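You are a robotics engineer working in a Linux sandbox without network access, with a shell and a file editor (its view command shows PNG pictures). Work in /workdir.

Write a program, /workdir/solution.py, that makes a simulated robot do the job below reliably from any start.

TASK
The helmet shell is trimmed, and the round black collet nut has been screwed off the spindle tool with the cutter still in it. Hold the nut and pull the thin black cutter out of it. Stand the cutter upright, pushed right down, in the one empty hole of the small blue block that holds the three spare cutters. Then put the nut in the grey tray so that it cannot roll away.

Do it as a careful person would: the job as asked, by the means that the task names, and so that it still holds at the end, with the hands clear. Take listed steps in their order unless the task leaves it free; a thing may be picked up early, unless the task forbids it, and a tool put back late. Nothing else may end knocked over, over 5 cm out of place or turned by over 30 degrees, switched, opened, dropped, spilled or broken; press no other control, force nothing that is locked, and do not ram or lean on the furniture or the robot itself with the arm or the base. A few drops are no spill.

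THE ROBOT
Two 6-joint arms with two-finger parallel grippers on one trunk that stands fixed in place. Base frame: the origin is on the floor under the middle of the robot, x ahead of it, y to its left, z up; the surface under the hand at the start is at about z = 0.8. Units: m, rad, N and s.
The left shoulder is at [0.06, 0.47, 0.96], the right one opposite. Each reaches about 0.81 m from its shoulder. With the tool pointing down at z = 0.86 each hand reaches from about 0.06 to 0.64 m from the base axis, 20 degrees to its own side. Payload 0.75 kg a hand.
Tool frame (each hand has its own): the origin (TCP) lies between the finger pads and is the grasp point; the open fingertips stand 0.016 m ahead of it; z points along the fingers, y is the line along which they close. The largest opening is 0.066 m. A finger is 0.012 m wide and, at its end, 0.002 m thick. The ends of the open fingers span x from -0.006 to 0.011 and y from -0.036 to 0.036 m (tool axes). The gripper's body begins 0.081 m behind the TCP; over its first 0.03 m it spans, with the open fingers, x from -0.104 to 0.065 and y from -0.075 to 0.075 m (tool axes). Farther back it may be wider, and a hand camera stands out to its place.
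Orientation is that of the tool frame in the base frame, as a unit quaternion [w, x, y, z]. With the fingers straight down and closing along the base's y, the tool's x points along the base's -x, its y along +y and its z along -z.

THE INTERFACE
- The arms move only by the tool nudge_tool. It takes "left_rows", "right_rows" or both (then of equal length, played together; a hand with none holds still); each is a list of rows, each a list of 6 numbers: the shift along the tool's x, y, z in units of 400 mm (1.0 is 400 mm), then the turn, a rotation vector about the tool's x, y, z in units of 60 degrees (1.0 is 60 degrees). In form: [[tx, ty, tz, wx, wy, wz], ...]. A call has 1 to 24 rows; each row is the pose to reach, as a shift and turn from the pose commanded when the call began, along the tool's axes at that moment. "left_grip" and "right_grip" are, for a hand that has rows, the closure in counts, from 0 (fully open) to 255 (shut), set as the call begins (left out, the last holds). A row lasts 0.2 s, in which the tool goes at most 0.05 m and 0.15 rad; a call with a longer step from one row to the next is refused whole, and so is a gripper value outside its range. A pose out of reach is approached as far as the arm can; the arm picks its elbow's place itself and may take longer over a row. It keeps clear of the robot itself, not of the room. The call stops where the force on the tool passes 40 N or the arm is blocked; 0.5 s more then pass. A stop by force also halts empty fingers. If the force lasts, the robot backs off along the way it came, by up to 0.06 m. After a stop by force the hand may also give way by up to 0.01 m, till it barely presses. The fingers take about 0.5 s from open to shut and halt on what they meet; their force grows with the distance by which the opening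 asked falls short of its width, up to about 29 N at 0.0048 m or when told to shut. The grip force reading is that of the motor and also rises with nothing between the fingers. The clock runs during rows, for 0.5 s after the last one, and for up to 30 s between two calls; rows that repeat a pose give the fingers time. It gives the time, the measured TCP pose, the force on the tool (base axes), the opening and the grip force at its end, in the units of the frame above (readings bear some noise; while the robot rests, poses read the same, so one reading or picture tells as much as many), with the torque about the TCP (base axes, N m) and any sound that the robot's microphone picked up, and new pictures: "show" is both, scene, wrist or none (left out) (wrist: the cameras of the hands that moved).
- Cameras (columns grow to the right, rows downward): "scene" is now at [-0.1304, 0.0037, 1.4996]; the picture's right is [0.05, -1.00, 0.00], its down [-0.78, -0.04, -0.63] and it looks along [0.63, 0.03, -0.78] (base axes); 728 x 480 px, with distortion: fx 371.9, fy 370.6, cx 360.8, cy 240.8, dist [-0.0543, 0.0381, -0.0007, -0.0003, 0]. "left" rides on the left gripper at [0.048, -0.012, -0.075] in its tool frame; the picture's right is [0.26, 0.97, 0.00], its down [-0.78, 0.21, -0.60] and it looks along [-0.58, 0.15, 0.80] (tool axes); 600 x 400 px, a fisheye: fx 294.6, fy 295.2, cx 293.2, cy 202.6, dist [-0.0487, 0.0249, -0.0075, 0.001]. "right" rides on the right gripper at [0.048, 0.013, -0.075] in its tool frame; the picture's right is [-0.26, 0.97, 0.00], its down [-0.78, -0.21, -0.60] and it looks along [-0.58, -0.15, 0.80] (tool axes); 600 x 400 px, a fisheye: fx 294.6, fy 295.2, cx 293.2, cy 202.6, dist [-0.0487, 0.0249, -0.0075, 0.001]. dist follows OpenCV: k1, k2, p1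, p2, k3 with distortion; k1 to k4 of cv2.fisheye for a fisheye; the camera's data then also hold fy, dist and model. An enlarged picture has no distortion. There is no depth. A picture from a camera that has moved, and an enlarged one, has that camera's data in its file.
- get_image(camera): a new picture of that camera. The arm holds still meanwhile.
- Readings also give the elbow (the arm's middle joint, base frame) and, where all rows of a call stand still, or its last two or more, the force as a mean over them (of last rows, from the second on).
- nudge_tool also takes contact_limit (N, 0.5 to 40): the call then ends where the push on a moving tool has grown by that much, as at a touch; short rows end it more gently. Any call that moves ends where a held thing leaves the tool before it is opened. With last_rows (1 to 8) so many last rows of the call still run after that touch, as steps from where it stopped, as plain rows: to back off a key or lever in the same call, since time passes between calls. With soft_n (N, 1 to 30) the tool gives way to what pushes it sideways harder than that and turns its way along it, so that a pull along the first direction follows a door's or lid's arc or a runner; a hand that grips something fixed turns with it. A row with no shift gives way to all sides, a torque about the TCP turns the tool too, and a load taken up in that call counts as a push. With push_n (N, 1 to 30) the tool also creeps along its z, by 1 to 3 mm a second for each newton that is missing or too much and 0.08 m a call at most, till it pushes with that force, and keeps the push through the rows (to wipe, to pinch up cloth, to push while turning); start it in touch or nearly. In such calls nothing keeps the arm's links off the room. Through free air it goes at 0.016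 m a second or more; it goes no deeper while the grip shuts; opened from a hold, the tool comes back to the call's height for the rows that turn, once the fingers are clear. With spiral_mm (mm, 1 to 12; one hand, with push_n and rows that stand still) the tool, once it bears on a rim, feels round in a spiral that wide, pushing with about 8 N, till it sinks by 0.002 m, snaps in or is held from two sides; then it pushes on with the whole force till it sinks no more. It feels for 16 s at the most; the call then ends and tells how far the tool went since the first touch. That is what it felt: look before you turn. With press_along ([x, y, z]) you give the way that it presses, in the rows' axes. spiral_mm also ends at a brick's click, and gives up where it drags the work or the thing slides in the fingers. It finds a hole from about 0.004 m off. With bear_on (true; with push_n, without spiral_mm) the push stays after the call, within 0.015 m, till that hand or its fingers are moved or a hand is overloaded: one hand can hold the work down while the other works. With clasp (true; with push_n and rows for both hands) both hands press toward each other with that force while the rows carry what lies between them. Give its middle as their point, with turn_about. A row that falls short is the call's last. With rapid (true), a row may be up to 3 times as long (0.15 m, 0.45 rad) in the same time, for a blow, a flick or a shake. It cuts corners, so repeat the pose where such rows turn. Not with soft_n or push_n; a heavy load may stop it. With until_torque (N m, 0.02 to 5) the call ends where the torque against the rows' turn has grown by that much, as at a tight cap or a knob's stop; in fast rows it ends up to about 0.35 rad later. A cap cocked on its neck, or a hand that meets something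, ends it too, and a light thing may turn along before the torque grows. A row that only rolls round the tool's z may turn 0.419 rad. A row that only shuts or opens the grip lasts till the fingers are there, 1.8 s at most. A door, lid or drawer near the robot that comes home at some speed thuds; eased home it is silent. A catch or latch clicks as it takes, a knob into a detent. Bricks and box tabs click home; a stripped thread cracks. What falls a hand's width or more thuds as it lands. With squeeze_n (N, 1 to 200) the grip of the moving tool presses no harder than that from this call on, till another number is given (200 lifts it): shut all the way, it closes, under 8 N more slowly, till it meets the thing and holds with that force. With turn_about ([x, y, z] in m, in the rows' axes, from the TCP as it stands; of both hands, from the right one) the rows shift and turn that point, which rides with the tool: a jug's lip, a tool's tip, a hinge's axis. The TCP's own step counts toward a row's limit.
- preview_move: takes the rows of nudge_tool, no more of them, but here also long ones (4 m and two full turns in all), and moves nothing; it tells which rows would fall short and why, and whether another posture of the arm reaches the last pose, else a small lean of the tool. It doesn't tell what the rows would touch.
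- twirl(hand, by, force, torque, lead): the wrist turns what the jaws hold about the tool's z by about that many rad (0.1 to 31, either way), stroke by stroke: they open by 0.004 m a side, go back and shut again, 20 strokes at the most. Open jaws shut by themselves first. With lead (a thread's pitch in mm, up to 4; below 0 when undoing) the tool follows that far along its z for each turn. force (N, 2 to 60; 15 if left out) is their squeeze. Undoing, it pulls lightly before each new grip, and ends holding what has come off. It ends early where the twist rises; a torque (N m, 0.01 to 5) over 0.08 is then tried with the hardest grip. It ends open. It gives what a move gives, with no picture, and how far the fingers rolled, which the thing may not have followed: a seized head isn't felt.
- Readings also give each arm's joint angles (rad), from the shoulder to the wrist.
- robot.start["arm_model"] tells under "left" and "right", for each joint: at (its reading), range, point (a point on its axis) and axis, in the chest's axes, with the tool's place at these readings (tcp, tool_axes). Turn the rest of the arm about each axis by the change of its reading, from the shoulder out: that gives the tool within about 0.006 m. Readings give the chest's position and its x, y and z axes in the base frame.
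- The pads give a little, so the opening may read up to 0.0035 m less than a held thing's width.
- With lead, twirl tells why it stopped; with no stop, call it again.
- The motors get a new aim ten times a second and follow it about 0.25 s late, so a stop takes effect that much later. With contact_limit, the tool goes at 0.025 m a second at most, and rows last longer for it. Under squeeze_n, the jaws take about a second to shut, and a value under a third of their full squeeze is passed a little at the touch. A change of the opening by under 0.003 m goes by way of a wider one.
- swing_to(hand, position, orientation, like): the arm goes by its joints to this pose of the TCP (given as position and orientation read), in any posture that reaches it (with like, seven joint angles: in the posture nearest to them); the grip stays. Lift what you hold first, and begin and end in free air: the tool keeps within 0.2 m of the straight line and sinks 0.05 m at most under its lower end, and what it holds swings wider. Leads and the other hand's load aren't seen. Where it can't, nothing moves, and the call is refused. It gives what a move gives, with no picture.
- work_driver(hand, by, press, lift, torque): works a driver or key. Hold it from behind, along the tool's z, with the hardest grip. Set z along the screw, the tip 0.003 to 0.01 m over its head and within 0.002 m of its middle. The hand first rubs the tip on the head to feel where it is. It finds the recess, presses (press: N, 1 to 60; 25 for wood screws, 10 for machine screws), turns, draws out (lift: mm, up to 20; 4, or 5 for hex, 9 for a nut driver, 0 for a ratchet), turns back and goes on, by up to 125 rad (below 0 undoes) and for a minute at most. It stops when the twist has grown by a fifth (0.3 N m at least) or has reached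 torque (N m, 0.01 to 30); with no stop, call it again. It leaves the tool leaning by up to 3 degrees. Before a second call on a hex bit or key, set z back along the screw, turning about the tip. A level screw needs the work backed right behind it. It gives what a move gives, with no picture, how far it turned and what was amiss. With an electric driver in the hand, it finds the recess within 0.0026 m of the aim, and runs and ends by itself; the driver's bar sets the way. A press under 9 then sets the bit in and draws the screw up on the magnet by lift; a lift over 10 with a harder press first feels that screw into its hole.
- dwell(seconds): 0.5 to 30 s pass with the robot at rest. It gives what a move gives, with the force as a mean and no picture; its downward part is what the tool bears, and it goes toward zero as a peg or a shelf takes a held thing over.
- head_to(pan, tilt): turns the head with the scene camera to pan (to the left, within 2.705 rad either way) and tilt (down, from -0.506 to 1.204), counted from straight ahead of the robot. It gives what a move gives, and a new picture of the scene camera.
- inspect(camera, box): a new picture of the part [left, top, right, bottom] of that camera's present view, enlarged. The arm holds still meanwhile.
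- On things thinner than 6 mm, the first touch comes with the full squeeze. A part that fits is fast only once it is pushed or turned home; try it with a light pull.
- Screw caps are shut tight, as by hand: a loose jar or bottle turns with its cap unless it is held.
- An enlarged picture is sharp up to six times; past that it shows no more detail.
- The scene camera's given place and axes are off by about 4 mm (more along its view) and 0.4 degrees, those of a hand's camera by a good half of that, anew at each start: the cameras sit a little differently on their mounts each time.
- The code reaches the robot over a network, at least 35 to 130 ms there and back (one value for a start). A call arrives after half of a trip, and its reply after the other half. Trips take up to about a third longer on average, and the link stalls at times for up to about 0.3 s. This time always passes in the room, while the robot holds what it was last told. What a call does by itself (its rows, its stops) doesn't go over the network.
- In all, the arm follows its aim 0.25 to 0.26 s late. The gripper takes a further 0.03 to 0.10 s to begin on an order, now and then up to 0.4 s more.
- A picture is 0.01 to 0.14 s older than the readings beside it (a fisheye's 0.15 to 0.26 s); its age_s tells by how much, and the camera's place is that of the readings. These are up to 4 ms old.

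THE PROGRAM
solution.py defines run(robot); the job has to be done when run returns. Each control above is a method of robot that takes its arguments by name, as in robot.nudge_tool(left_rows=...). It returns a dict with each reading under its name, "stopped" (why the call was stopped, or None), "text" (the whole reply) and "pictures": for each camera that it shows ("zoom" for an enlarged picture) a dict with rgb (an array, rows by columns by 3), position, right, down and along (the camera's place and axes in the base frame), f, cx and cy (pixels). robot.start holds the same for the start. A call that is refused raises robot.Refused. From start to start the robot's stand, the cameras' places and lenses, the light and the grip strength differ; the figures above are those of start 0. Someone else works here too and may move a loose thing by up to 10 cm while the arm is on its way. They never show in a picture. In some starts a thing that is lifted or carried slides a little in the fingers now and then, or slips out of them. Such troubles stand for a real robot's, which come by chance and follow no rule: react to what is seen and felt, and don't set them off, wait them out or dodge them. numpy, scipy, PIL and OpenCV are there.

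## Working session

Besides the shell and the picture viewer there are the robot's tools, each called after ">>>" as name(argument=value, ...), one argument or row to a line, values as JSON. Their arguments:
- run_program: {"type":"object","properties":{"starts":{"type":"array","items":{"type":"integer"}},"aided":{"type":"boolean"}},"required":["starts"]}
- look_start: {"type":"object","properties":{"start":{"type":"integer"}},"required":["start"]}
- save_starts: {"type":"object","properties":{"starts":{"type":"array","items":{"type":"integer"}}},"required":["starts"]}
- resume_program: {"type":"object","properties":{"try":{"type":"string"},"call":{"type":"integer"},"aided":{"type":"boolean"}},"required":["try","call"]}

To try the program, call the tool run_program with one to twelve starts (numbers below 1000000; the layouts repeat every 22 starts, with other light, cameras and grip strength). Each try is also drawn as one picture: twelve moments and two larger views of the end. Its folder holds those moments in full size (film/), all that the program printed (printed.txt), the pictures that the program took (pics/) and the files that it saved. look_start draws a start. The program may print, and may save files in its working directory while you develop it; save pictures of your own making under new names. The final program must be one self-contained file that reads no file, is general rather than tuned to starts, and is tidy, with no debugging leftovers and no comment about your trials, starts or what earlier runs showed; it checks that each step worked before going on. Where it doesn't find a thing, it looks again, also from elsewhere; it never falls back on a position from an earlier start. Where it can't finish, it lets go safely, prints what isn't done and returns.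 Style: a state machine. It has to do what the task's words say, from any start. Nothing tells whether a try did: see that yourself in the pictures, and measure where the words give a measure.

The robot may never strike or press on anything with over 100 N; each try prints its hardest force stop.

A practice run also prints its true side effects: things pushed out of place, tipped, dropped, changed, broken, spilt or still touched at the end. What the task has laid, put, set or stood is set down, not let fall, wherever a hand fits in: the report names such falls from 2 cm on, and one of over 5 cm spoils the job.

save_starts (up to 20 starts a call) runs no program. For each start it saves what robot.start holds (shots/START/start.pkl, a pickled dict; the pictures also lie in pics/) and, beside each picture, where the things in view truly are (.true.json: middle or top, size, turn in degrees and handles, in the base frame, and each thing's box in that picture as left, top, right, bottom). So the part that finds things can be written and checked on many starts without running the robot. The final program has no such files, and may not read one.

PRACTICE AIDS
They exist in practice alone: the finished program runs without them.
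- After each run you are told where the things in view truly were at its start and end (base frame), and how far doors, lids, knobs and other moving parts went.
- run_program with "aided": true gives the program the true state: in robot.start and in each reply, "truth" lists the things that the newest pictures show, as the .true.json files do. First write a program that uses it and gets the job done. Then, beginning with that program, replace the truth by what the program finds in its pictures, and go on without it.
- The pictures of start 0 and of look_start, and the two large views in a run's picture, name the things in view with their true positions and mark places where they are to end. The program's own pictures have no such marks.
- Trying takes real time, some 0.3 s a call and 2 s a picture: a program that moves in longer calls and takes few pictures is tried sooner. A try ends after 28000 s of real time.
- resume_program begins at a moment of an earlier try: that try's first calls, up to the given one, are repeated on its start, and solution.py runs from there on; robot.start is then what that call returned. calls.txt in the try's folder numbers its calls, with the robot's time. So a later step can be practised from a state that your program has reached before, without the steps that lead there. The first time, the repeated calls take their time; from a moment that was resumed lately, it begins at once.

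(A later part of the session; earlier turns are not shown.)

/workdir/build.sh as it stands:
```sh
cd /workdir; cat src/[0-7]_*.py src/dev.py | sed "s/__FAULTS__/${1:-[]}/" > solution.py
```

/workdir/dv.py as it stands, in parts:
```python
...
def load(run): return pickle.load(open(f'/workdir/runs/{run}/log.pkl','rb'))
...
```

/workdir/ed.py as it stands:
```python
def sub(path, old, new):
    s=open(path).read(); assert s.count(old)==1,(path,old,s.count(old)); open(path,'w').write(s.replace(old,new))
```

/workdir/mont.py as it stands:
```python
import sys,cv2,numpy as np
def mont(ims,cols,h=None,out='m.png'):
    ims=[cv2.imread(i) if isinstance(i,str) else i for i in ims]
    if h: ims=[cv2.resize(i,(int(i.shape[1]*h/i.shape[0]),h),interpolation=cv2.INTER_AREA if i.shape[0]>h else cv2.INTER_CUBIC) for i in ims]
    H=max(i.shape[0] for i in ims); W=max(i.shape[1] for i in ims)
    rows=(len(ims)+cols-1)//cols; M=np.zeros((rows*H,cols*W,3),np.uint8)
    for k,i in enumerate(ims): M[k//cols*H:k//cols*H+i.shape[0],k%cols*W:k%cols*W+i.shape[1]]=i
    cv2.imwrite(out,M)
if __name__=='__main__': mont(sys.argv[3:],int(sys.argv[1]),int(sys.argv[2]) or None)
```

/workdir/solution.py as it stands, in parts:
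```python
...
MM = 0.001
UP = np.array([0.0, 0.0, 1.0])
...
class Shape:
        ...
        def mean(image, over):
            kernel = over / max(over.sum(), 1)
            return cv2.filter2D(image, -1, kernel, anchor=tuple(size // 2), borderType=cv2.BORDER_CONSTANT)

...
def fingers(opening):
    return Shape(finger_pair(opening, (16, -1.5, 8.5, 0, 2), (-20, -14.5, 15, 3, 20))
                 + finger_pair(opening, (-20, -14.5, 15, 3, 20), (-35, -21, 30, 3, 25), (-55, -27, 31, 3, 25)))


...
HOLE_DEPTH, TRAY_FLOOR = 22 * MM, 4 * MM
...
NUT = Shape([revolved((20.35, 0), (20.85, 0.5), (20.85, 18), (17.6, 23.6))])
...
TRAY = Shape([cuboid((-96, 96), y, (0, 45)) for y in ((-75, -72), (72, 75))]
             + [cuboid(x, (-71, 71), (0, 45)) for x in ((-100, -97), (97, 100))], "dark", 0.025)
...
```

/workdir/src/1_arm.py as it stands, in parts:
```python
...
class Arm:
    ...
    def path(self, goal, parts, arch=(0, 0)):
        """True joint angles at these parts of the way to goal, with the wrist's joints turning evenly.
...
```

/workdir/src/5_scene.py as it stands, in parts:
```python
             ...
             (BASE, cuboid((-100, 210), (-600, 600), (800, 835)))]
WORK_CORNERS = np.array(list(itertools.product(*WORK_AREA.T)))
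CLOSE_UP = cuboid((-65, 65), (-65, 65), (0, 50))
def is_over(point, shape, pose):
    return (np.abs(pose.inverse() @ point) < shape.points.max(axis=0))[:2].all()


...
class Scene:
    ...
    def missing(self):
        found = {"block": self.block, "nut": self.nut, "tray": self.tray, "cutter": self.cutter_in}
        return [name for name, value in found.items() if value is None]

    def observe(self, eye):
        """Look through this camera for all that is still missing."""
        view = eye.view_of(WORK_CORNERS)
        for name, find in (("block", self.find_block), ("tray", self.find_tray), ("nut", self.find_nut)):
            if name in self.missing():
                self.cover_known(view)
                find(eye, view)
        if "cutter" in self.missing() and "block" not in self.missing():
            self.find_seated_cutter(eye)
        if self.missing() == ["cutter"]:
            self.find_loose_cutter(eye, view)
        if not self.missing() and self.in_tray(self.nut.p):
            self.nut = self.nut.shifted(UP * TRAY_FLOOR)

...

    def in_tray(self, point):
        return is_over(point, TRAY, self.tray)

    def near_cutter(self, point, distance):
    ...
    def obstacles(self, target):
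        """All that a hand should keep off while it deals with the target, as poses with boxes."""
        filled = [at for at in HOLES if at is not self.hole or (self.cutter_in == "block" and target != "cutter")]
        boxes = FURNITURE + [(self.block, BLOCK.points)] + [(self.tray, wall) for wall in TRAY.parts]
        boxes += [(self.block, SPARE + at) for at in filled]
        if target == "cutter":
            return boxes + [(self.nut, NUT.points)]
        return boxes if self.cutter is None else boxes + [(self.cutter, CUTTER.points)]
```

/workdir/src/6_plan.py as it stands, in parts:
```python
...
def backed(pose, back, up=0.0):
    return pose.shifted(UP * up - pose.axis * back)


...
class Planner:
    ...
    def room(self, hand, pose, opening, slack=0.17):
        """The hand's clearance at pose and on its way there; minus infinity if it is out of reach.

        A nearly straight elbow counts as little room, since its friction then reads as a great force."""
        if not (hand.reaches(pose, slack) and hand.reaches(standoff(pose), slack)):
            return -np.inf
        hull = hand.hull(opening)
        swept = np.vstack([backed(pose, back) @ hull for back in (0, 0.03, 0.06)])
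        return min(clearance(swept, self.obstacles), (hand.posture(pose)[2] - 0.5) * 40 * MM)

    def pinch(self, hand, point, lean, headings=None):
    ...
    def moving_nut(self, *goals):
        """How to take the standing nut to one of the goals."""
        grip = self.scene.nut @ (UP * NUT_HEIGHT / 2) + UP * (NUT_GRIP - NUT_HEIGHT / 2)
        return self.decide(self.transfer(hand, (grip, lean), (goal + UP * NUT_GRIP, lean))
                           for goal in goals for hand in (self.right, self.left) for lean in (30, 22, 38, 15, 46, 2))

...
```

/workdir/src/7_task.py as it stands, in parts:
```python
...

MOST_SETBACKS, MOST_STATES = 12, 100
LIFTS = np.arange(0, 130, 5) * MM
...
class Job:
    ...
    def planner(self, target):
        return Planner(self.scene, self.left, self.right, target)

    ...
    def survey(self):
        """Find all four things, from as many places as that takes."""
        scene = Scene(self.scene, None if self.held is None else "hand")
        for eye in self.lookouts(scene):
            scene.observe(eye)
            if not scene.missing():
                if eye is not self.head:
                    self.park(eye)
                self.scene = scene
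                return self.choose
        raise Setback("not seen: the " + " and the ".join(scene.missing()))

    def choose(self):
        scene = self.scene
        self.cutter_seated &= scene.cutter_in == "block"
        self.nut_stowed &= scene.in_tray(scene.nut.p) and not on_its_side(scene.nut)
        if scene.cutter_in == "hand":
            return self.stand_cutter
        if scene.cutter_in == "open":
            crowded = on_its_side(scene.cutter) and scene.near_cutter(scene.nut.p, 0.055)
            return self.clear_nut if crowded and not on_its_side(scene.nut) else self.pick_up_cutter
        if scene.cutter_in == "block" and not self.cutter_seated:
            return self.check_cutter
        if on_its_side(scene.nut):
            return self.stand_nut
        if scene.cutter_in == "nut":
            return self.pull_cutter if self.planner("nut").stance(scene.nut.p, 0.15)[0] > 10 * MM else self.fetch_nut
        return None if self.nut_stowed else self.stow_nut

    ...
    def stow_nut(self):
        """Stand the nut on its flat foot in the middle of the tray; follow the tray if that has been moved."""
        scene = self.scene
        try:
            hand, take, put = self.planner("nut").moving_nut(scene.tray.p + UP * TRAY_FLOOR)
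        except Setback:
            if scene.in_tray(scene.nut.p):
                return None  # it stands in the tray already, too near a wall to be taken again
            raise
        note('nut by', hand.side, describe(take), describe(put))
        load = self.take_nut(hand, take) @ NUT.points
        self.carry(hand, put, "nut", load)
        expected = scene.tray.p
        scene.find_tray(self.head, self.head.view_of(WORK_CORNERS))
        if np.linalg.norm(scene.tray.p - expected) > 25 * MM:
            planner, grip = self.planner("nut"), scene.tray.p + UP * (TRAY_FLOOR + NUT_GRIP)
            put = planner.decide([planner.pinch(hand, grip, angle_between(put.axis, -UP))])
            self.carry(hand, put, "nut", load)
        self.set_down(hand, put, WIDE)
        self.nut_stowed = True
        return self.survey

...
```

```bash
cd /workdir && for s in 31 32 34 29; do echo == $s; grep -A26 "FAULT rim" runs/021_start$s/notes.txt | grep -v "starts\|== rec\|== prep\|== choose\|== survey\|fit  head\|\] block" | cut -c1-200; done
```

```text
== 31
[101] FAULT rim 14 [82.4 44.3 86.4]
[105] SETBACK dev slip
[108] tray 0.713 [ 457.3 -183.1  800. ] 89.547
[109] nut [418.8 199.7 822. ] [ 16.2  97.1 -17.4] [(0.14, -0.91), (0.12, -0.76), (0.19, -0.43)]
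[113] nut [433.7 132.3 822. ] [-98.4  -4.2 -17.4] [(0.19, -0.98), (0.21, -0.89), (0.27, -0.8)]
[115] fit left block 0.98 s0.9 [-0.9  0.   0.1  1.5  0.8 -0.3] [3.2 2.9 0.1] [ 0.  -0.   0.1]
[117] nut [286.9 -64.1 800. ] [  0.   0. 100.] [(0.0, -0.16), (0.0, -0.26), (0.0, -0.21)]
[119] fit left block 0.94 s0.4 [-0.1  0.1 -0.1  0.   0.4 -0. ] [ 1.2 -1.1  0.3] [-0. -0. -0.]
[121] nut [436.  205.9 823.6] [   0.   -0. -100.] [(0.02, -0.75), (0.07, -0.7), (0.06, -0.84)]
[124] fit right block 0.99 s0.7 [ 0.1 -0.3 -0.3  0.6 -1.5  0.9] [-1.   0.9 -0.1] [-0.   0.   0.2]
[126] nut [ 414.3 -124.9  823.6] [  -0.   -0. -100.] [(0.8, -0.41), (0.86, -0.11), (0.6, -0.41)]
[127] == stow_nut
[127] nut by right ([ 414.2 -126.3  828.4] h84 l30) ([ 455.9 -183.   828.4] h-4 l30)
[131] fit right nut 0.37 s1.2 [-0.5  0.1 -0.2 -0.2 -0.8 -1.1] [ 0.1 -1.2  2.3] [0.  0.  0.1]
[131] fit right nut 0.33 s2.3 [-0.4  0.1 -0.3  0.  -0.5 -0.9] [ 1.3 -0.9  1.6] [12.5 20.9 -4.9]
[131] SETBACK the nut is not where it was seen
== 32
[98] FAULT rim 13 [96.6 29.4 86.1]
[102] SETBACK dev slip
[105] tray 0.855 [ 450.6 -243.2  800. ] 90.828
[106] nut [ 421.3 -178.8  822. ] [-97.9  10.2 -17.4] [(0.55, -0.85), (0.47, -0.84), (0.55, -0.25)]
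[110] nut [ 422.7 -179.2  822. ] [-97.9  11.  -17.4] [(0.57, -0.86), (0.5, -0.85), (0.55, -0.26)]
[112] fit left block 0.97 s0.9 [ 0.4  0.1 -0.2 -2.4 -0.1 -0.3] [ 0.6 -3.6  0.4] [-0.   0.  -0.1]
[114] nut [ 406.9 -174.5  822. ] [  4.  -98.4 -17.4] [(0.58, -0.1), (0.52, 0.07), (0.82, 0.25)]
[115] == stand_nut
[115] nut by right ([ 407.6 -193.3  831.3] h0 l0) ([367.3 -78.6 829. ] h0 l0)
[119] fit right nut 0.79 s1.4 [-0.7 -0.4 -0.3  0.2  1.   4. ] [0.3 1.4 1. ] [ 0.  -0.   0.4]
[121] fit right nut 0.76 s1.7 [-0.4  0.2  0.2  0.9 -0.1  0.3] [ 0.2 -3.1  0.2] [-0.  -0.   0.4]
[123] grasp nut right 0.043
[123] carry [55. 60. 60. 60. 65. 65. 65. 60. 60. 60. 50. 25. 25.]
[132] down [2.4 1.6 0.9]
[140] tray 0.429 [517.7 129.5 800. ] 0.226
[141] nut [411.2 -85.1 823.6] [   0.   -0. -100.] [(0.21, 0.07), (0.2, 0.17), (0.4, -0.04)]
== 34
[114] FAULT rim 13 [58.4 54.7 67.5]
[118] SETBACK dev slip
[121] tray 0.766 [ 448.2 -178.3  800. ] 89.328
[122] nut [ 459.8 -140.9  800. ] [  0.   0. 100.] [(0.69, 0.15), (0.64, 0.06), (0.74, -0.27)]
[123] == stow_nut
[123] nut by right ([ 459.6 -141.1  828.5] h39 l22) ([ 448.  -178.3  828.5] h7 l22)
[126] fit right nut 0.55 s0.8 [ 0.2  0.7 -0.  -0.6 -0.7 -0.8] [ 2.9  2.7 -0.7] [ 0.  -0.  -0.1]
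[128] fit right nut 0.33 s4.1 [ 0.4 -1.1  1.4 -0.8 -1.9 -0.8] [-4.4 -1.9  5.6] [ 0.  -0.  -0.1]
[128] fit right nut 0.46 s4.1 [ 0.1 -1.   1.3 -0.1 -2.2  0.3] [-6.5 -3.5  5.9] [ 9.8 -9.   1.9]
[128] SETBACK the nut is not where it was seen
[132] tray 0.777 [ 448.3 -178.3  800. ] 89.253
[133] nut [ 459.6 -140.7  800. ] [  0.   0. 100.] [(0.67, 0.13), (0.64, 0.06), (0.75, -0.27)]
== 29
[126] FAULT rim 14 [73.9 52.4 92.1]
[130] SETBACK dev slip
[133] tray 0.71 [ 445.1 -238.8  800. ] 91.6
[134] nut [ 461.4 -208.1  822. ] [ 96.3  20.6 -17.4] [(0.48, 0.25), (0.52, 0.21), (0.85, 0.77)]
[135] == stand_nut
[135] nut by right ([ 461.6 -208.   829.2] h12 l38) ([337.1   6.6 823.3] h50 l52)
[140] fit right nut 0.32 s0.7 [ 0.1 -0.6 -0.2 -1.2  0.4 -0.6] [-2.1 -1.1  0.9] [ 0.  0. -0.]
[140] fit right nut 0.28 s1.1 [ 0.1 -0.6 -0.2 -0.8  0.5 -0.6] [-1.7 -0.7  1.1] [ 8.5 -5.4 -6.5]
[140] SETBACK the nut is not where it was seen
[144] tray 0.753 [ 445.4 -239.1  800. ] 91.427
[145] nut [ 461.4 -208.1  822. ] [ 96.4  20.4 -17.4] [(0.5, 0.26), (0.52, 0.21), (0.87, 0.77)]
```

View /workdir/runs/021_start32/film.png

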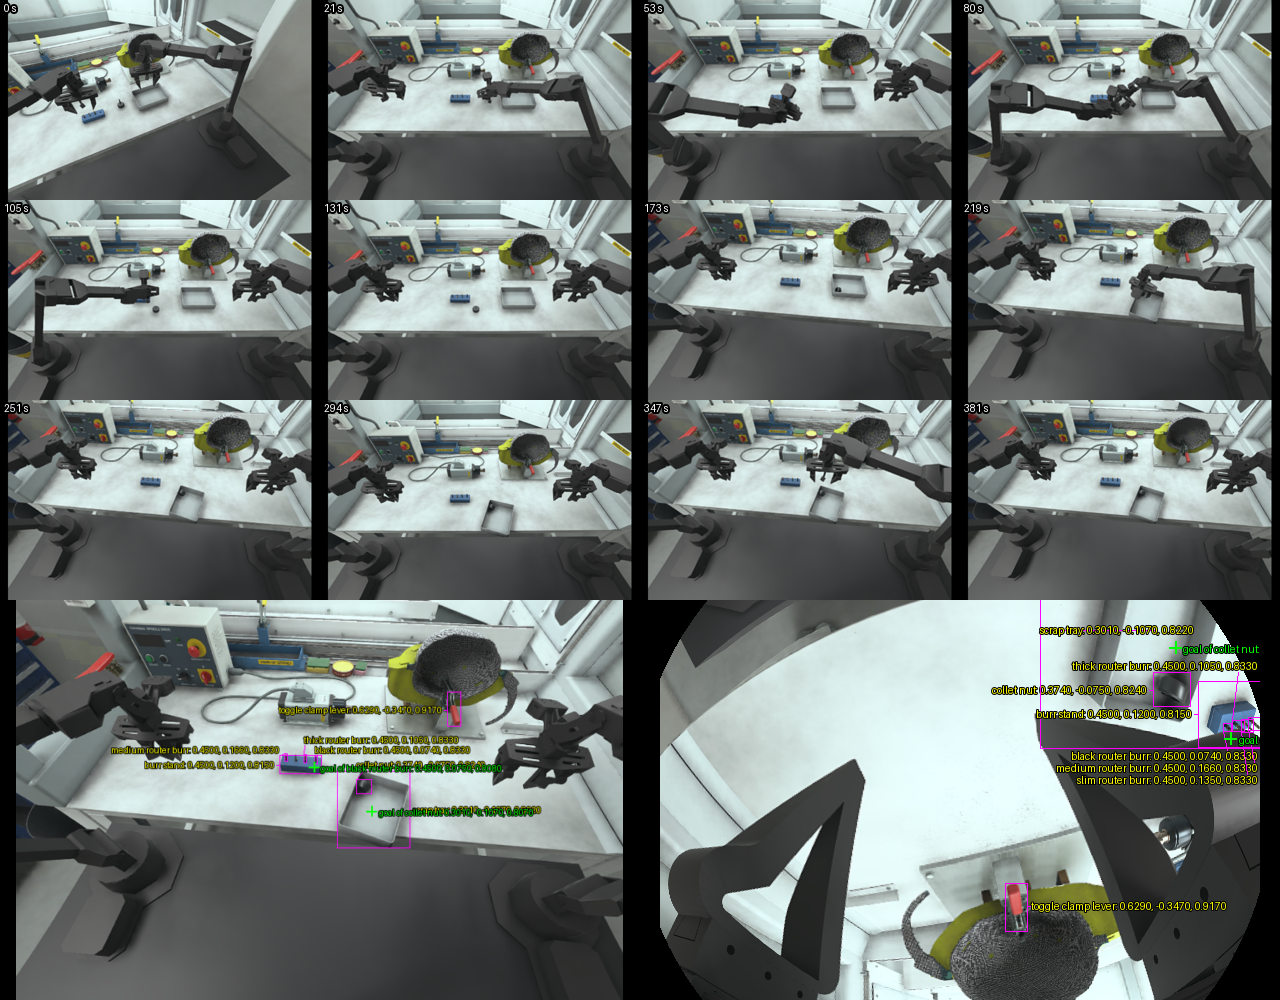

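```bash
cd /workdir && python - <<'E'
import glob,pickle,numpy as np,re,os
for d in sorted(glob.glob('runs/0*')):
    if not os.path.exists(d+'/printed.txt') or not os.path.exists(d+'/log.pkl'): continue
    t=open(d+'/printed.txt').read()
    L=[l for l in t.split('\n') if 'left the tool' in l or 'slipped out' in l]
    if not L: continue
    start,log=pickle.load(open(d+'/log.pkl','rb'))
    for i,(c,k,r) in enumerate(log):
        if c!='nudge_tool': continue
        side='left' if 'left_rows' in k else 'right'
        prev=[x[2] for x in log[:i] if 'left_position' in x[2]]
        if not prev: continue
        p=prev[-1]
        if p[side+'_opening']>0.03 and p[side+'_grasp_force']>15 and side+'_grip' not in k and (r[side+'_opening']<0.03 or r.get('stopped')):
            g=[x[2] for x in log[:i] if x[1].get(side+'_grip')==255][-1]
            print(d[5:],i,side,L[0][11:22],'grasp t',g['t'],np.round(g[side+'_position'],3),'from',p['t'],'to',r['t'],np.round(r[side+'_position'],3),len(k[side+'_rows']),(r.get('stopped') or '')[:18])
E
```

```text
011_start5 16 left Setback: th grasp t 24.4 [0.472 0.05  0.827] from 25.4 to 27.9 [0.345 0.082 0.848] 14 stopped in row 10 
011_start7 15 right Setback: th grasp t 22.8 [ 0.471 -0.053  0.824] from 23.8 to 26.1 [ 0.377 -0.     0.842] 11 stopped in row 9 (
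012_start5 31 left fetch_nut:  grasp t 42.6 [0.472 0.057 0.828] from 43.6 to 45.6 [0.374 0.082 0.853] 12 stopped in row 7 (
013_start7 15 right fetch_nut:  grasp t 20.7 [ 0.47  -0.051  0.824] from 21.8 to 23.9 [ 0.391 -0.02   0.844] 15 stopped in row 8 (
015_start20 16 left fetch_nut:  grasp t 21.4 [0.473 0.062 0.82 ] from 24.3 to 26.4 [0.354 0.099 0.852] 12 stopped in row 8 (
016_start20 16 left fetch_nut:  grasp t 23.6 [0.472 0.062 0.82 ] from 26.7 to 28.9 [0.338 0.101 0.85 ] 11 stopped in row 9 (
016_start20 34 right fetch_nut:  grasp t 57.8 [0.413 0.074 0.825] from 60.9 to 63.6 [0.316 0.1   0.848] 8 
016_start21 18 left fetch_nut:  grasp t 26.6 [0.466 0.05  0.819] from 29.5 to 31.6 [0.355 0.085 0.852] 11 stopped in row 8 (
017_start25 17 right fetch_nut:  grasp t 23.7 [0.465 0.004 0.826] from 26.9 to 31.1 [0.341 0.08  0.856] 18 
017_start27 16 left fetch_nut:  grasp t 22.8 [0.474 0.053 0.83 ] from 25.7 to 28.0 [0.341 0.089 0.865] 12 stopped in row 9 (
018_start25 15 right fetch_nut:  grasp t 22.3 [0.464 0.006 0.827] from 24.1 to 26.0 [0.465 0.006 0.854] 4 
018_start25 224 right fetch_nut:  grasp t 352.9 [ 0.313 -0.065  0.828] from 354.7 to 356.8 [ 0.344 -0.094  0.892] 16 stopped in row 8 (
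020_start31 17 right fetch_nut:  grasp t 24.4 [ 0.476 -0.006  0.824] from 27.6 to 30.7 [0.353 0.037 0.843] 20 stopped in row 12 
021_start29 14 right fetch_nut:  grasp t 22.3 [ 0.47  -0.052  0.824] from 22.3 to 24.1 [ 0.469 -0.054  0.844] 5 
```

```bash
cd /workdir && python mont.py 4 330 runs/021_start31/fit_131_nut.jpg runs/021_start34/fit_126_nut.jpg runs/021_start34/fit_128_nut.jpg runs/021_start29/fit_140_nut.jpg runs/021_start32/fit_119_nut.jpg runs/021_start32/fit_121_nut.jpg
```

```text
(no output)
```

View /workdir/m.png

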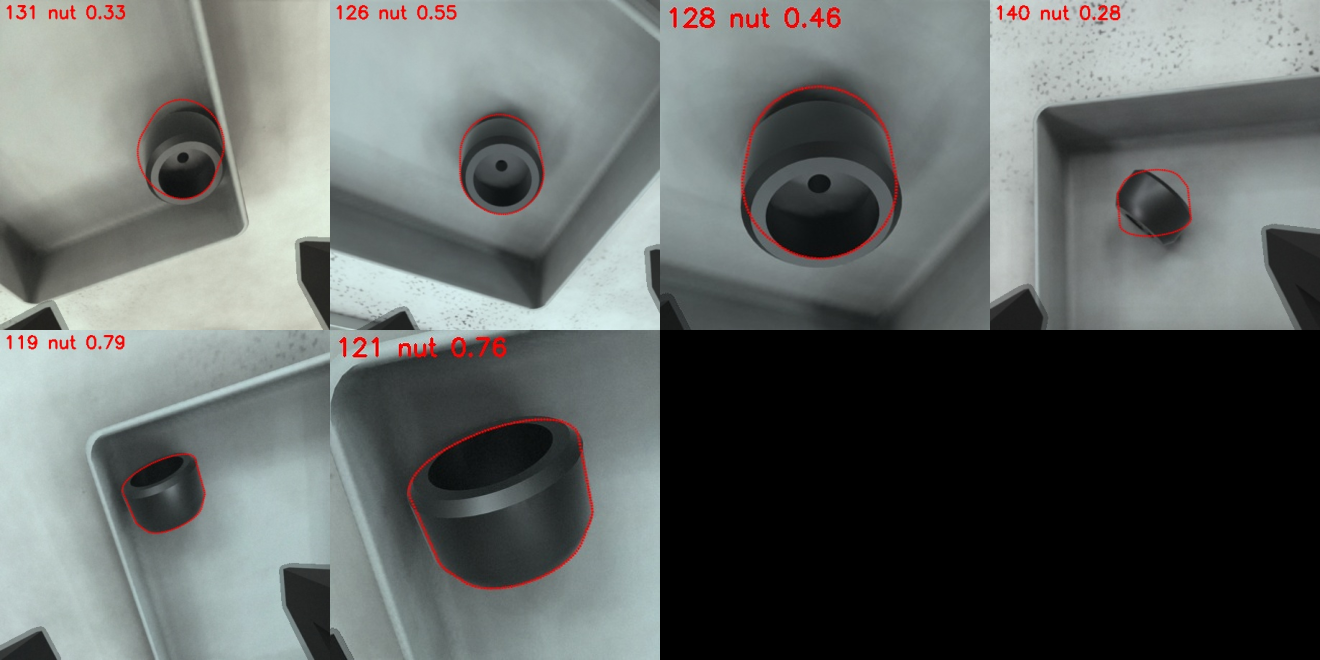

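```bash
cd /workdir && python - <<'E'
from ed import sub
sub('src/7_task.py','''        try:
            hand, take, put = self.planner("nut").moving_nut(scene.tray.p + UP * TRAY_FLOOR)
        except Setback:
            if scene.in_tray(scene.nut.p):
                return None  # it stands in the tray already, too near a wall to be taken again
            raise
''','''        self.nut_stowed = scene.nut_in_tray()  # if it has fallen in, it may be too near a wall to be taken again
        hand, take, put = self.planner("nut").moving_nut(scene.tray.p + UP * TRAY_FLOOR)
''')
sub('src/7_task.py','''            scene.observe(eye)
''','''            scene.observe(eye)
            if eye is self.head and scene.nut_in_tray() and not self.nut_stowed:
                scene.forget_nut()  # the tray's wall hides too much of it from the head
''')
sub('src/7_task.py','scene.in_tray(scene.nut.p) and not on_its_side','scene.nut_in_tray() and not on_its_side')
sub('src/5_scene.py','''        if not self.missing() and self.in_tray(self.nut.p):''','''        if not self.missing() and self.nut_in_tray():''')
sub('src/5_scene.py','''    def in_tray(self, point):
        return is_over(point, TRAY, self.tray)
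''','''    def forget_nut(self):
        self.nut = None
        if self.cutter_in == "nut":
            self.cutter_in = None

    def nut_in_tray(self):
        return self.nut is not None and self.tray is not None and is_over(self.nut @ NUT.middle, TRAY, self.tray)
''')
sub('src/5_scene.py','[(self.tray, wall) for wall in TRAY.parts]','[(self.tray, wall) for wall in THICK_WALLS]')
sub('src/5_scene.py','''WORK_CORNERS =''','''THICK_WALLS = [wall + np.sign(wall - wall.mean(axis=0)) * [4 * MM, 4 * MM, 0] for wall in TRAY.parts]
WORK_CORNERS =''')
sub('src/6_plan.py','''        """The hand's clearance at pose and on its way there; minus infinity if it is out of reach.
''','''        """The hand's clearance on its way to pose and as it shuts there; minus infinity if it is out of reach.
''')
sub('src/6_plan.py','''        swept = np.vstack([backed(pose, back) @ hull for back in (0, 0.03, 0.06)])
''','''        swept = np.vstack([backed(pose, back) @ hull for back in (0, 0.03, 0.06)]
                          + [pose @ fingers(opening * share).points for share in (0.8, 0.62)])
''')
E
grep -n "in_tray" src/*.py; sh build.sh "[['rim','tray']]"; sed -i 's/^MOST_SETBACKS, MOST_STATES = 12/MOST_SETBACKS, MOST_STATES = 5/' solution.py
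```

```text
src/5_scene.py:80:        if not self.missing() and self.nut_in_tray():
src/5_scene.py:155:    def nut_in_tray(self):
src/7_task.py:187:            if eye is self.head and scene.nut_in_tray() and not self.nut_stowed:
src/7_task.py:199:        self.nut_stowed &= scene.nut_in_tray() and not on_its_side(scene.nut)
src/7_task.py:306:        self.nut_stowed = scene.nut_in_tray()  # if it has fallen in, it may be too near a wall to be taken again
```

>>> run_program(
  starts=[31,32,34,29,27,26],
)

```text
start 31: the program ran to its end; ended at 279 s after 188 calls; force stops 0; side effects: none; picture: runs/022_start31/film.png
truly, at the start (base frame, m): collet nut middle [0.47, 0.0, 0.812], turned -90.0 degrees; black router burr middle [0.47, 0.0, 0.839], turned -90.0 degrees; fourth burr stand hole top [0.45, 0.125, 0.808], turned -90.0 degrees; scrap tray middle [0.45, -0.19, 0.822], turned -90.0 degrees; thick router burr middle [0.45, 0.155, 0.833], turned -90.0 degrees; slim router burr middle [0.45, 0.185, 0.833], turned -90.0 degrees; medium router burr middle [0.45, 0.215, 0.833], turned -90.0 degrees; burr stand middle [0.45, 0.17, 0.815], turned -90.0 degrees; toggle clamp lever middle [0.629, -0.297, 0.917], turned to -0.0 degrees (shut 0.0, open 62.0); spindle tool middle [0.69, 0.141, 0.867], turned 0.0 degrees
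truly, at the end (base frame, m): collet nut middle [0.393, -0.1, 0.857], turned -69.0 degrees; black router burr middle [0.449, 0.125, 0.833], turned -2.0 degrees; fourth burr stand hole top [0.45, 0.125, 0.808], turned -90.0 degrees; scrap tray middle [0.45, -0.19, 0.822], turned -90.0 degrees; medium router burr middle [0.45, 0.215, 0.833], turned -90.0 degrees; slim router burr middle [0.45, 0.185, 0.833], turned -90.0 degrees; thick router burr middle [0.45, 0.155, 0.833], turned -90.0 degrees; burr stand middle [0.45, 0.17, 0.815], turned -90.0 degrees; toggle clamp lever middle [0.629, -0.297, 0.917], turned to -0.0 degrees (shut 0.0, open 62.0)
truly, parts that move: toggle clamp lever turns from 0 (shut) to 62 (open) degrees: -0 at the start, -0 to -0 on the way, -0 at the end; toggle clamp arm turns from -1 (shut) to 100 (open) degrees: 0 at the start, 0 to 0 on the way, 0 at the end
Setback in stand_cutter: the cutter does not go into the hole.
Setback in stow_nut: the nut is not where it was seen.
Setback in stow_nut: dev slip.
Setback in stow_nut: no hand can get at the nut.
Done: the cutter stands in the block and the nut stands in the tray.

start 32: the program ran to its end; ended at 333 s after 197 calls; force stops 0; side effects: collet nut was dropped, not set down; collet nut was let fall 6 cm into its place; picture: runs/022_start32/film.png
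truly, at the start (base frame, m): collet nut middle [0.47, -0.05, 0.812], turned -90.0 degrees; black router burr middle [0.47, -0.05, 0.839], turned -90.0 degrees; fourth burr stand hole top [0.45, 0.075, 0.808], turned -90.0 degrees; scrap tray middle [0.45, -0.24, 0.822], turned -90.0 degrees; thick router burr middle [0.45, 0.105, 0.833], turned -90.0 degrees; slim router burr middle [0.45, 0.135, 0.833], turned -90.0 degrees; medium router burr middle [0.45, 0.165, 0.833], turned -90.0 degrees; burr stand middle [0.45, 0.12, 0.815], turned -90.0 degrees; toggle clamp lever middle [0.629, -0.347, 0.917], turned to -0.0 degrees (shut 0.0, open 62.0); spindle tool middle [0.69, 0.091, 0.867], turned 0.0 degrees; toggle clamp arm middle [0.768, -0.347, 0.916], turned to 0.0 degrees (shut -1.0, open 100.0)
truly, at the end (base frame, m): collet nut middle [0.428, -0.181, 0.816], turned -78.0 degrees; black router burr middle [0.449, 0.074, 0.833], turned -25.0 degrees; fourth burr stand hole top [0.451, 0.073, 0.808], turned -90.0 degrees; scrap tray middle [0.45, -0.239, 0.822], turned -90.0 degrees; medium router burr middle [0.45, 0.163, 0.833], turned -90.0 degrees; slim router burr middle [0.45, 0.133, 0.833], turned -90.0 degrees; thick router burr middle [0.45, 0.103, 0.833], turned -90.0 degrees; burr stand middle [0.45, 0.118, 0.815], turned -90.0 degrees; toggle clamp lever middle [0.629, -0.347, 0.917], turned to -0.0 degrees (shut 0.0, open 62.0)
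truly, parts that move: toggle clamp lever turns from 0 (shut) to 62 (open) degrees: -0 at the start, -0 to -0 on the way, -0 at the end; toggle clamp arm turns from -1 (shut) to 100 (open) degrees: 0 at the start, 0 to 0 on the way, 0 at the end
Setback in stow_nut: dev slip.
Setback in stand_nut: the nut is not where it was seen.
Setback in stand_nut: the nut is not where it was seen.
Setback in stand_nut: the nut is not where it was seen.
Setback in stand_nut: the nut is not where it was seen.
Setback in stand_nut: the nut is not where it was seen.
Not done: the nut is not in the tray.

start 34: the program ran to its end; ended at 224 s after 135 calls; force stops 0; side effects: none; picture: runs/022_start34/film.png
truly, at the start (base frame, m): collet nut middle [0.47, 0.0, 0.812], turned -90.0 degrees; black router burr middle [0.47, 0.0, 0.839], turned -90.0 degrees; fourth burr stand hole top [0.45, 0.125, 0.808], turned -90.0 degrees; scrap tray middle [0.45, -0.19, 0.822], turned -90.0 degrees; thick router burr middle [0.45, 0.155, 0.833], turned -90.0 degrees; slim router burr middle [0.45, 0.185, 0.833], turned -90.0 degrees; medium router burr middle [0.45, 0.215, 0.833], turned -90.0 degrees; burr stand middle [0.45, 0.17, 0.815], turned -90.0 degrees; toggle clamp lever middle [0.629, -0.297, 0.917], turned to -0.0 degrees (shut 0.0, open 62.0)
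truly, at the end (base frame, m): collet nut middle [0.454, -0.185, 0.816], turned 34.0 degrees; black router burr middle [0.449, 0.124, 0.833], turned 2.0 degrees; fourth burr stand hole top [0.45, 0.125, 0.808], turned -90.0 degrees; scrap tray middle [0.451, -0.19, 0.822], turned -90.0 degrees; medium router burr middle [0.45, 0.215, 0.833], turned -90.0 degrees; slim router burr middle [0.45, 0.185, 0.833], turned -90.0 degrees; thick router burr middle [0.45, 0.155, 0.833], turned -90.0 degrees; burr stand middle [0.45, 0.17, 0.815], turned -90.0 degrees; toggle clamp lever middle [0.629, -0.297, 0.917], turned to -0.0 degrees (shut 0.0, open 62.0)
truly, parts that move: toggle clamp lever turns from 0 (shut) to 62 (open) degrees: -0 at the start, -0 to -0 on the way, -0 at the end; toggle clamp arm turns from -1 (shut) to 100 (open) degrees: 0 at the start, 0 to 0 on the way, 0 at the end
Setback in stow_nut: dev slip.
Done: the cutter stands in the block and the nut stands in the tray.

start 29: the program ran to its end; ended at 326 s after 231 calls; force stops 0; side effects: collet nut was dropped, not set down; collet nut was let fall 6 cm into its place; picture: runs/022_start29/film.png
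truly, at the start (base frame, m): collet nut middle [0.47, -0.05, 0.812], turned -90.0 degrees; black router burr middle [0.47, -0.05, 0.839], turned -90.0 degrees; fourth burr stand hole top [0.45, 0.075, 0.808], turned -90.0 degrees; scrap tray middle [0.45, -0.24, 0.822], turned -90.0 degrees; thick router burr middle [0.45, 0.105, 0.833], turned -90.0 degrees; slim router burr middle [0.45, 0.135, 0.833], turned -90.0 degrees; medium router burr middle [0.45, 0.165, 0.833], turned -90.0 degrees; burr stand middle [0.45, 0.12, 0.815], turned -90.0 degrees; toggle clamp lever middle [0.629, -0.347, 0.917], turned to -0.0 degrees (shut 0.0, open 62.0)
truly, at the end (base frame, m): collet nut middle [0.427, -0.171, 0.816], turned -91.0 degrees; black router burr middle [0.448, 0.075, 0.833], turned -27.0 degrees; fourth burr stand hole top [0.448, 0.075, 0.808], turned -91.0 degrees; scrap tray middle [0.45, -0.24, 0.822], turned -90.0 degrees; medium router burr middle [0.45, 0.165, 0.833], turned -91.0 degrees; slim router burr middle [0.449, 0.135, 0.833], turned -91.0 degrees; toggle clamp lever middle [0.629, -0.347, 0.917], turned to -0.0 degrees (shut 0.0, open 62.0); thick router burr middle [0.449, 0.105, 0.833], turned -91.0 degrees; burr stand middle [0.449, 0.12, 0.815], turned -91.0 degrees
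truly, parts that move: toggle clamp lever turns from 0 (shut) to 62 (open) degrees: -0 at the start, -0 to -0 on the way, -0 at the end; toggle clamp arm turns from -1 (shut) to 100 (open) degrees: 0 at the start, 0 to 0 on the way, 0 at the end
Setback in stow_nut: dev slip.
Setback in survey: not seen: the nut.
Setback in survey: not seen: the nut.
Setback in survey: not seen: the nut.
Setback in survey: not seen: the nut.
Setback in survey: not seen: the nut.
Not done: the nut is not in the tray.

start 27: the program ran to its end; ended at 262 s after 166 calls; force stops 0; side effects: none; picture: runs/022_start27/film.png
truly, at the start (base frame, m): collet nut middle [0.47, 0.05, 0.812], turned -90.0 degrees; black router burr middle [0.47, 0.05, 0.839], turned -90.0 degrees; fourth burr stand hole top [0.45, 0.175, 0.808], turned -90.0 degrees; scrap tray middle [0.45, -0.14, 0.822], turned -90.0 degrees; thick router burr middle [0.45, 0.205, 0.833], turned -90.0 degrees; slim router burr middle [0.45, 0.235, 0.833], turned -90.0 degrees; medium router burr middle [0.45, 0.265, 0.833], turned -90.0 degrees; burr stand middle [0.45, 0.22, 0.815], turned -90.0 degrees; spindle tool middle [0.69, 0.191, 0.867], turned 0.0 degrees; toggle clamp lever middle [0.629, -0.247, 0.917], turned to -0.0 degrees (shut 0.0, open 62.0)
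truly, at the end (base frame, m): collet nut middle [0.447, -0.135, 0.816], turned 157.0 degrees; black router burr middle [0.451, 0.174, 0.833], turned -72.0 degrees; fourth burr stand hole top [0.45, 0.174, 0.808], turned -90.0 degrees; scrap tray middle [0.45, -0.137, 0.822], turned -90.0 degrees; medium router burr middle [0.45, 0.264, 0.833], turned -90.0 degrees; slim router burr middle [0.45, 0.234, 0.833], turned -90.0 degrees; thick router burr middle [0.45, 0.204, 0.833], turned -90.0 degrees; burr stand middle [0.45, 0.219, 0.815], turned -90.0 degrees; toggle clamp lever middle [0.629, -0.247, 0.917], turned to -0.0 degrees (shut 0.0, open 62.0)
truly, parts that move: toggle clamp lever turns from 0 (shut) to 62 (open) degrees: -0 at the start, -0 to -0 on the way, -0 at the end; toggle clamp arm turns from -1 (shut) to 100 (open) degrees: 0 at the start, 0 to 0 on the way, 0 at the end
Setback in stow_nut: the nut is not where it was seen.
Setback in stow_nut: dev slip.
Done: the cutter stands in the block and the nut stands in the tray.

start 26: the program ran to its end; ended at 342 s after 250 calls; force stops 0; side effects: collet nut was let fall 5 cm into its place; picture: runs/022_start26/film.png
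truly, at the start (base frame, m): collet nut middle [0.47, -0.05, 0.812], turned -90.0 degrees; black router burr middle [0.47, -0.05, 0.839], turned -90.0 degrees; fourth burr stand hole top [0.45, 0.075, 0.808], turned -90.0 degrees; scrap tray middle [0.45, -0.24, 0.822], turned -90.0 degrees; thick router burr middle [0.45, 0.105, 0.833], turned -90.0 degrees; slim router burr middle [0.45, 0.135, 0.833], turned -90.0 degrees; medium router burr middle [0.45, 0.165, 0.833], turned -90.0 degrees; burr stand middle [0.45, 0.12, 0.815], turned -90.0 degrees; toggle clamp lever middle [0.629, -0.347, 0.917], turned to -0.0 degrees (shut 0.0, open 62.0)
truly, at the end (base frame, m): collet nut middle [0.421, -0.168, 0.816], turned -84.0 degrees; black router burr middle [0.447, 0.074, 0.833], turned -27.0 degrees; fourth burr stand hole top [0.448, 0.076, 0.808], turned -91.0 degrees; scrap tray middle [0.45, -0.24, 0.822], turned -90.0 degrees; medium router burr middle [0.45, 0.166, 0.833], turned -91.0 degrees; slim router burr middle [0.449, 0.136, 0.833], turned -91.0 degrees; toggle clamp lever middle [0.629, -0.347, 0.917], turned to -0.0 degrees (shut 0.0, open 62.0); thick router burr middle [0.449, 0.105, 0.833], turned -91.0 degrees; burr stand middle [0.449, 0.12, 0.815], turned -91.0 degrees
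truly, parts that move: toggle clamp lever turns from 0 (shut) to 62 (open) degrees: -0 at the start, -0 to -0 on the way, -0 at the end; toggle clamp arm turns from -1 (shut) to 100 (open) degrees: 0 at the start, 0 to 0 on the way, 0 at the end
Setback in stow_nut: dev slip.
Setback in survey: not seen: the nut.
Setback in survey: not seen: the nut.
Setback in survey: not seen: the nut.
Setback in survey: not seen: the nut.
Setback in survey: not seen: the nut.
Not done: the nut is not in the tray.
```

```bash
cd /workdir && grep -A70 -m1 "== stand_cutter" runs/022_start31/notes.txt | grep -v "starts\|== rec\|== prep\|== choose\|== survey\|fit  head" | cut -c1-170; for s in 31 32 29 26; do echo == $s; grep -A24 "FAULT rim" runs/022_start$s/notes.txt | grep -v "starts\|== rec\|== prep\|== choose\|== survey\|fit  head\|\] block" | cut -c1-150 | head -13; done
```

```text
[63] == stand_cutter
[63] carry [0. 0. 0. 0. 0. 0. 0. 0. 0. 0. 0. 0. 0.]
[66] fit left firm 0.93 s1.4 [ 1.3 -0.   0.2] [-0.1 -0.2  0.1]
[66] held 0.174 [35.8  0.1 34.9] [-76.3  -0.3 -64.6]
[67] fit left firm 1.00 s1.4 [-0. -0. -0.] [-0.  -0.7  0.1]
[67] fit left block 0.92 s1.3 [ 0.   0.1 -0.1 -1.  -0.6  0.2] [ 0.8  3.5 -1.1] [0.  0.  0.5]
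[72] fit left firm 0.94 s0.6 [ 0.1 -0.   0.1] [ 0.  -0.1 -0. ]
[72] fit left block 0.94 s0.5 [ 0.  -0.1 -0.   0.1 -0.2 -0.2] [ 1.  -0.2  0.2] [-0.  -0.   0.1]
[74] foot [-3.   0.7 -0.4]
[76] lowered [ 0.6 -1.2 -0.2]
[80] fit left firm 0.91 s0.3 [ 0.1 -0.  -0. ] [ 0.  0. -0.]
[80] fit left block 0.94 s1.7 [ 0.  -0.  -0.   0.1 -0.2 -0.3] [-0.5  0.4 -0.2] [-0.  -0.   0.4]
[82] foot [-2.2 -0.7  0.9]
[85] lowered [ 1.5 -1.1 -0.7]
[89] fit left firm 0.93 s1.3 [ 0.   0.1 -0. ] [-0.1  0.2  0.1]
[89] fit left block 0.94 s1.1 [ 0.   0.   0.  -0.  -0.1  0. ] [ 0.4 -0.1 -0.1] [-0.   0.   0.2]
[91] foot [-1.4  0.7  0.9]
[93] lowered [ 1.  -1.  -0.7]
[97] fit left firm 0.93 s0.9 [-0.  0. -0.] [-0.1  0.1  0.1]
[97] fit left block 0.94 s1.3 [-0. -0. -0. -0. -0. -0.] [-0.4  0.2  0.5] [ 0.  -0.   0.1]
[99] foot [-2.6  0.4 -0.5]
[101] lowered [ 1.4  0.  -1.6]
[105] fit left firm 0.94 s1.2 [-0.   0.  -0.1] [-0.1  0.4  0.2]
[105] fit left block 0.95 s1.7 [ 0.  0. -0.  0.  0.  0.] [ 0.9 -0.5 -0.4] [ 0.   0.  -0.3]
[107] foot [-2.1 -0.3 -1.1]
[109] lowered [ 1.6 -1.9 -2.6]
[109] SETBACK the cutter does not go into the hole
[112] block 0.955 [461.5 177.8 800. ] 89.786 [ 85.5 -11.6 -12.  -12.1]
[112] tray 0.852 [ 461.1 -186.2  800. ] 90.217
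[113] nut [310.7  71.5 800. ] [  0.   0. 100.] [(0.91, 0.99), (0.91, 0.55), (0.79, 0.43)]
[113] == stand_cutter
[113] carry [0. 0. 0. 0. 0. 0. 0. 0. 0. 0. 0. 0. 0.]
[116] fit left slid 0.95 s0.9 [-0.3 -0.1 -1.1] [ 0.1  5.5 -0.2]
[116] held -0.214 [38.1  0.3 30.6] [-82.1  -0.9 -57.1]
[117] fit left firm 0.97 s0.7 [ 0.2 -0.1 -0.3] [-0.1 -0.1 -0.1]
[117] fit left block 0.94 s1.1 [-1.2  0.   0.1  0.3  0.8  0.8] [ 4.4  3.4 -0.3] [ 0.  -0.   0.1]
[120] fit left firm 1.00 s0.4 [-0.1  0.   0.2] [ 0.   0.3 -0. ]
[120] fit left block 0.94 s0.5 [ 0.1 -0.1  0.   0.1 -0.  -0. ] [ 1.2 -0.9  0.3] [-0. -0. -0.]
[122] foot [-0.4 -0.1  2.3]
[131] lowered [ -1.   -0.7 -22.9]
[135] == check_cutter
[136] fit left block 0.92 s1.2 [ 0.3 -0.1  0.2  0.1  0.5  0.3] [ 2.6  1.7 -0.5] [0.  0.  0.1]
[136] seated 0.955 [ 0.3 -0.1 -1.3] [  1.5  -0.3 100. ]
[140] block 0.989 [461.6 176.4 800. ] 90.026 [ 17.7 -16.4 -10.2 -16.7]
[140] tray 0.841 [ 461.  -186.2  800. ] 90.278
[141] nut [310.7  71.5 800. ] [  0.   0. 100.] [(0.92, 0.99), (0.92, 0.56), (0.8, 0.56)]
[142] == stow_nut
[142] nut by right ([310.6  71.3 824.5] h65 l22) ([ 460.8 -186.3  828.5] h5 l22)
[146] fit right nut 0.90 s1.0 [-0.2  0.1 -0.5  1.8 -0.   0.3] [3.6 5.5 0.6] [ 0.  -0.  -0.1]
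== 31
[167] FAULT rim 10 [83.3 62.  86.6]
[171] SETBACK dev slip
[174] tray 0.821 [ 461.3 -186.2  800. ] 90.033
[175] nut [418.3 200.6 822. ] [ 16.9  97.  -17.4] [(0.15, -0.9), (0.15, -0.75), (0.19, -0.43)]
[179] nut [ 442.1 -104.7  800. ] [  0.   0. 100.] [(0.84, 0.99), (0.85, 0.77), (0.62, 0.81)]
[181] fit left block 1.00 s1.2 [-1.3  0.1  0.1  1.8  0.9 -0.1] [4.5 3.7 0.1] [ 0.  -0.   0.1]
[183] nut [ 421.8 -131.8  823.6] [  -0.   -0. -100.] [(0.42, 0.93), (0.57, 0.95), (0.55, 0.41)]
[184] == stow_nut
[184] SETBACK no hand can get at the nut
[186] tray 0.741 [ 456.9 -183.6  800. ] 89.701
[187] nut [ 442.  -105.4  800. ] [  0.   0. 100.] [(0.93, 0.99), (0.9, 0.81), (0.77, 0.2)]
== 32
[102] FAULT rim 1 [60.5 25.1 89.3]
[106] SETBACK dev slip
[109] tray 0.772 [ 451.9 -243.1  800. ] 90.467
[110] nut [ 433.9 -187.9  800. ] [  0.   0. 100.] [(0.8, 1.0), (0.8, 0.64), (0.82, 0.57)]
[114] nut [ 435.4 -188.   800. ] [  0.   0. 100.] [(0.8, 0.99), (0.81, 0.64), (0.81, 0.55)]
[116] fit left block 0.98 s1.0 [ 0.5  0.1 -0.3 -2.6 -0.2 -0.1] [ 0.7 -5.   0.6] [-0.   0.  -0.1]
[118] nut [ 432.5 -191.8  822. ] [-38.1  90.8 -17.4] [(0.83, -0.5), (0.62, -0.46), (0.62, -0.27)]
[119] == stand_nut
[119] nut by right ([ 426.9 -178.6  831.7] h113 l30) ([370.5 -81.3 829.4] h113 l30)
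[123] fit right nut 0.35 s1.2 [-0.5 -0.8 -0.2  1.8 -0.6  2.6] [-2.5 -0.7  1. ] [0.  0.  0.3]
[123] fit right nut 0.36 s2.0 [-0.9  0.1 -0.7 -2.5 -3.8 -0.8] [ 5.5 -1.2 -0.6] [ -4.9  -1.7 -16. ]
[123] SETBACK the nut is not where it was seen
== 29
[101] FAULT rim 1 [60.  25.5 84.6]
[105] SETBACK dev slip
[108] tray 0.764 [ 449.  -239.9  800. ] 90.175
[109] nut [ 431.7 -175.1  800. ] [  0.   0. 100.] [(0.95, 0.84), (0.9, 0.55), (0.97, 0.49)]
[113] nut [ 433.  -174.7  800. ] [  0.   0. 100.] [(0.95, 0.77), (0.95, 0.53), (0.86, 0.43)]
[115] fit left block 0.98 s0.3 [ 0.2 -0.  -0.1 -0.5 -0.7 -0.1] [-0.3 -0.7 -0.1] [-0.  0. -0.]
[117] nut [425.6  78.4 822. ] [-98.4   3.8 -17.4] [(0.12, -0.33), (0.13, -0.26), (0.24, -0.31)]
[119] fit left block 0.91 s0.3 [-0.1  0.  -0.   0.1  0.  -0.2] [ 0.7 -1.   0.2] [-0. -0. -0.]
[121] nut [ 415.2 -184.9  822. ] [ 30.   93.8 -17.4] [(0.16, 0.14), (0.13, 0.08), (0.41, 0.14)]
[124] fit right block 0.96 s0.4 [ 0.2 -0.4 -0.1 -0.7 -0.1 -0.5] [-1.5 -0.9  0.2] [-0.  0.  0.]
[126] nut [ 412.5 -176.1  823.6] [  -0.   -0. -100.] [(0.27, -0.04), (0.32, 0.02), (0.49, -0.16)]
[128] fit right block 1.00 s0.5 [-0.2  0.1  0.   0.5 -0.1 -0.2] [ 0.8 -0.3 -0.3] [ 0.  -0.   0.1]
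[130] nut [412.1  96.8 823.6] [  -0.   -0. -100.] [(0.14, -0.82), (0.12, -0.71), (0.22, -0.87)]
== 26
[120] FAULT rim 0 [67.4 29.6 85.8]
[124] SETBACK dev slip
[127] tray 0.931 [ 448.4 -241.   800. ] 89.597
[128] nut [414.5 152.1 823.6] [   0.   -0. -100.] [(0.15, -0.93), (0.16, -0.78), (0.19, -0.86)]
[132] nut [422.5 152.9 822. ] [-98.4  -4.1 -17.4] [(0.1, -0.95), (0.1, -0.8), (0.18, -0.85)]
[134] fit left block 0.99 s0.6 [-0.3  0.   0.1  1.7  0.7 -0.3] [0.9 1.6 0.1] [ 0.  -0.   0.1]
[136] nut [410.6  84.2 823.6] [  -0.   -0. -100.] [(0.12, -0.26), (0.11, -0.22), (0.25, -0.38)]
[138] fit left block 0.93 s0.4 [-0.2 -0.  -0.   0.3  0.2 -0.2] [ 1.5 -0.6  0. ] [-0.  -0.  -0.1]
[140] nut [ 418.6 -194.3  800. ] [  0.   0. 100.] [(0.09, 0.44), (0.14, -0.03), (0.22, -0.1)]
[143] fit right block 0.98 s0.5 [ 0.2 -0.1  0.  -1.4 -0.1  0.5] [-1.9 -0.4 -0.2] [-0.   0.   0.1]
[145] nut [ 414.  -173.2  800. ] [  0.   0. 100.] [(0.22, 0.36), (0.21, 0.28), (0.4, 0.17)]
[147] fit right block 0.97 s0.3 [-0.   0.1  0.   0.2  0.  -0. ] [-0.  -0.5 -0.1] [-0.  0.  0.]
[149] nut [406.9  84.1 822. ] [-96.6 -19.3 -17.4] [(0.0, -0.79), (0.0, -0.68), (0.22, -0.86)]
```

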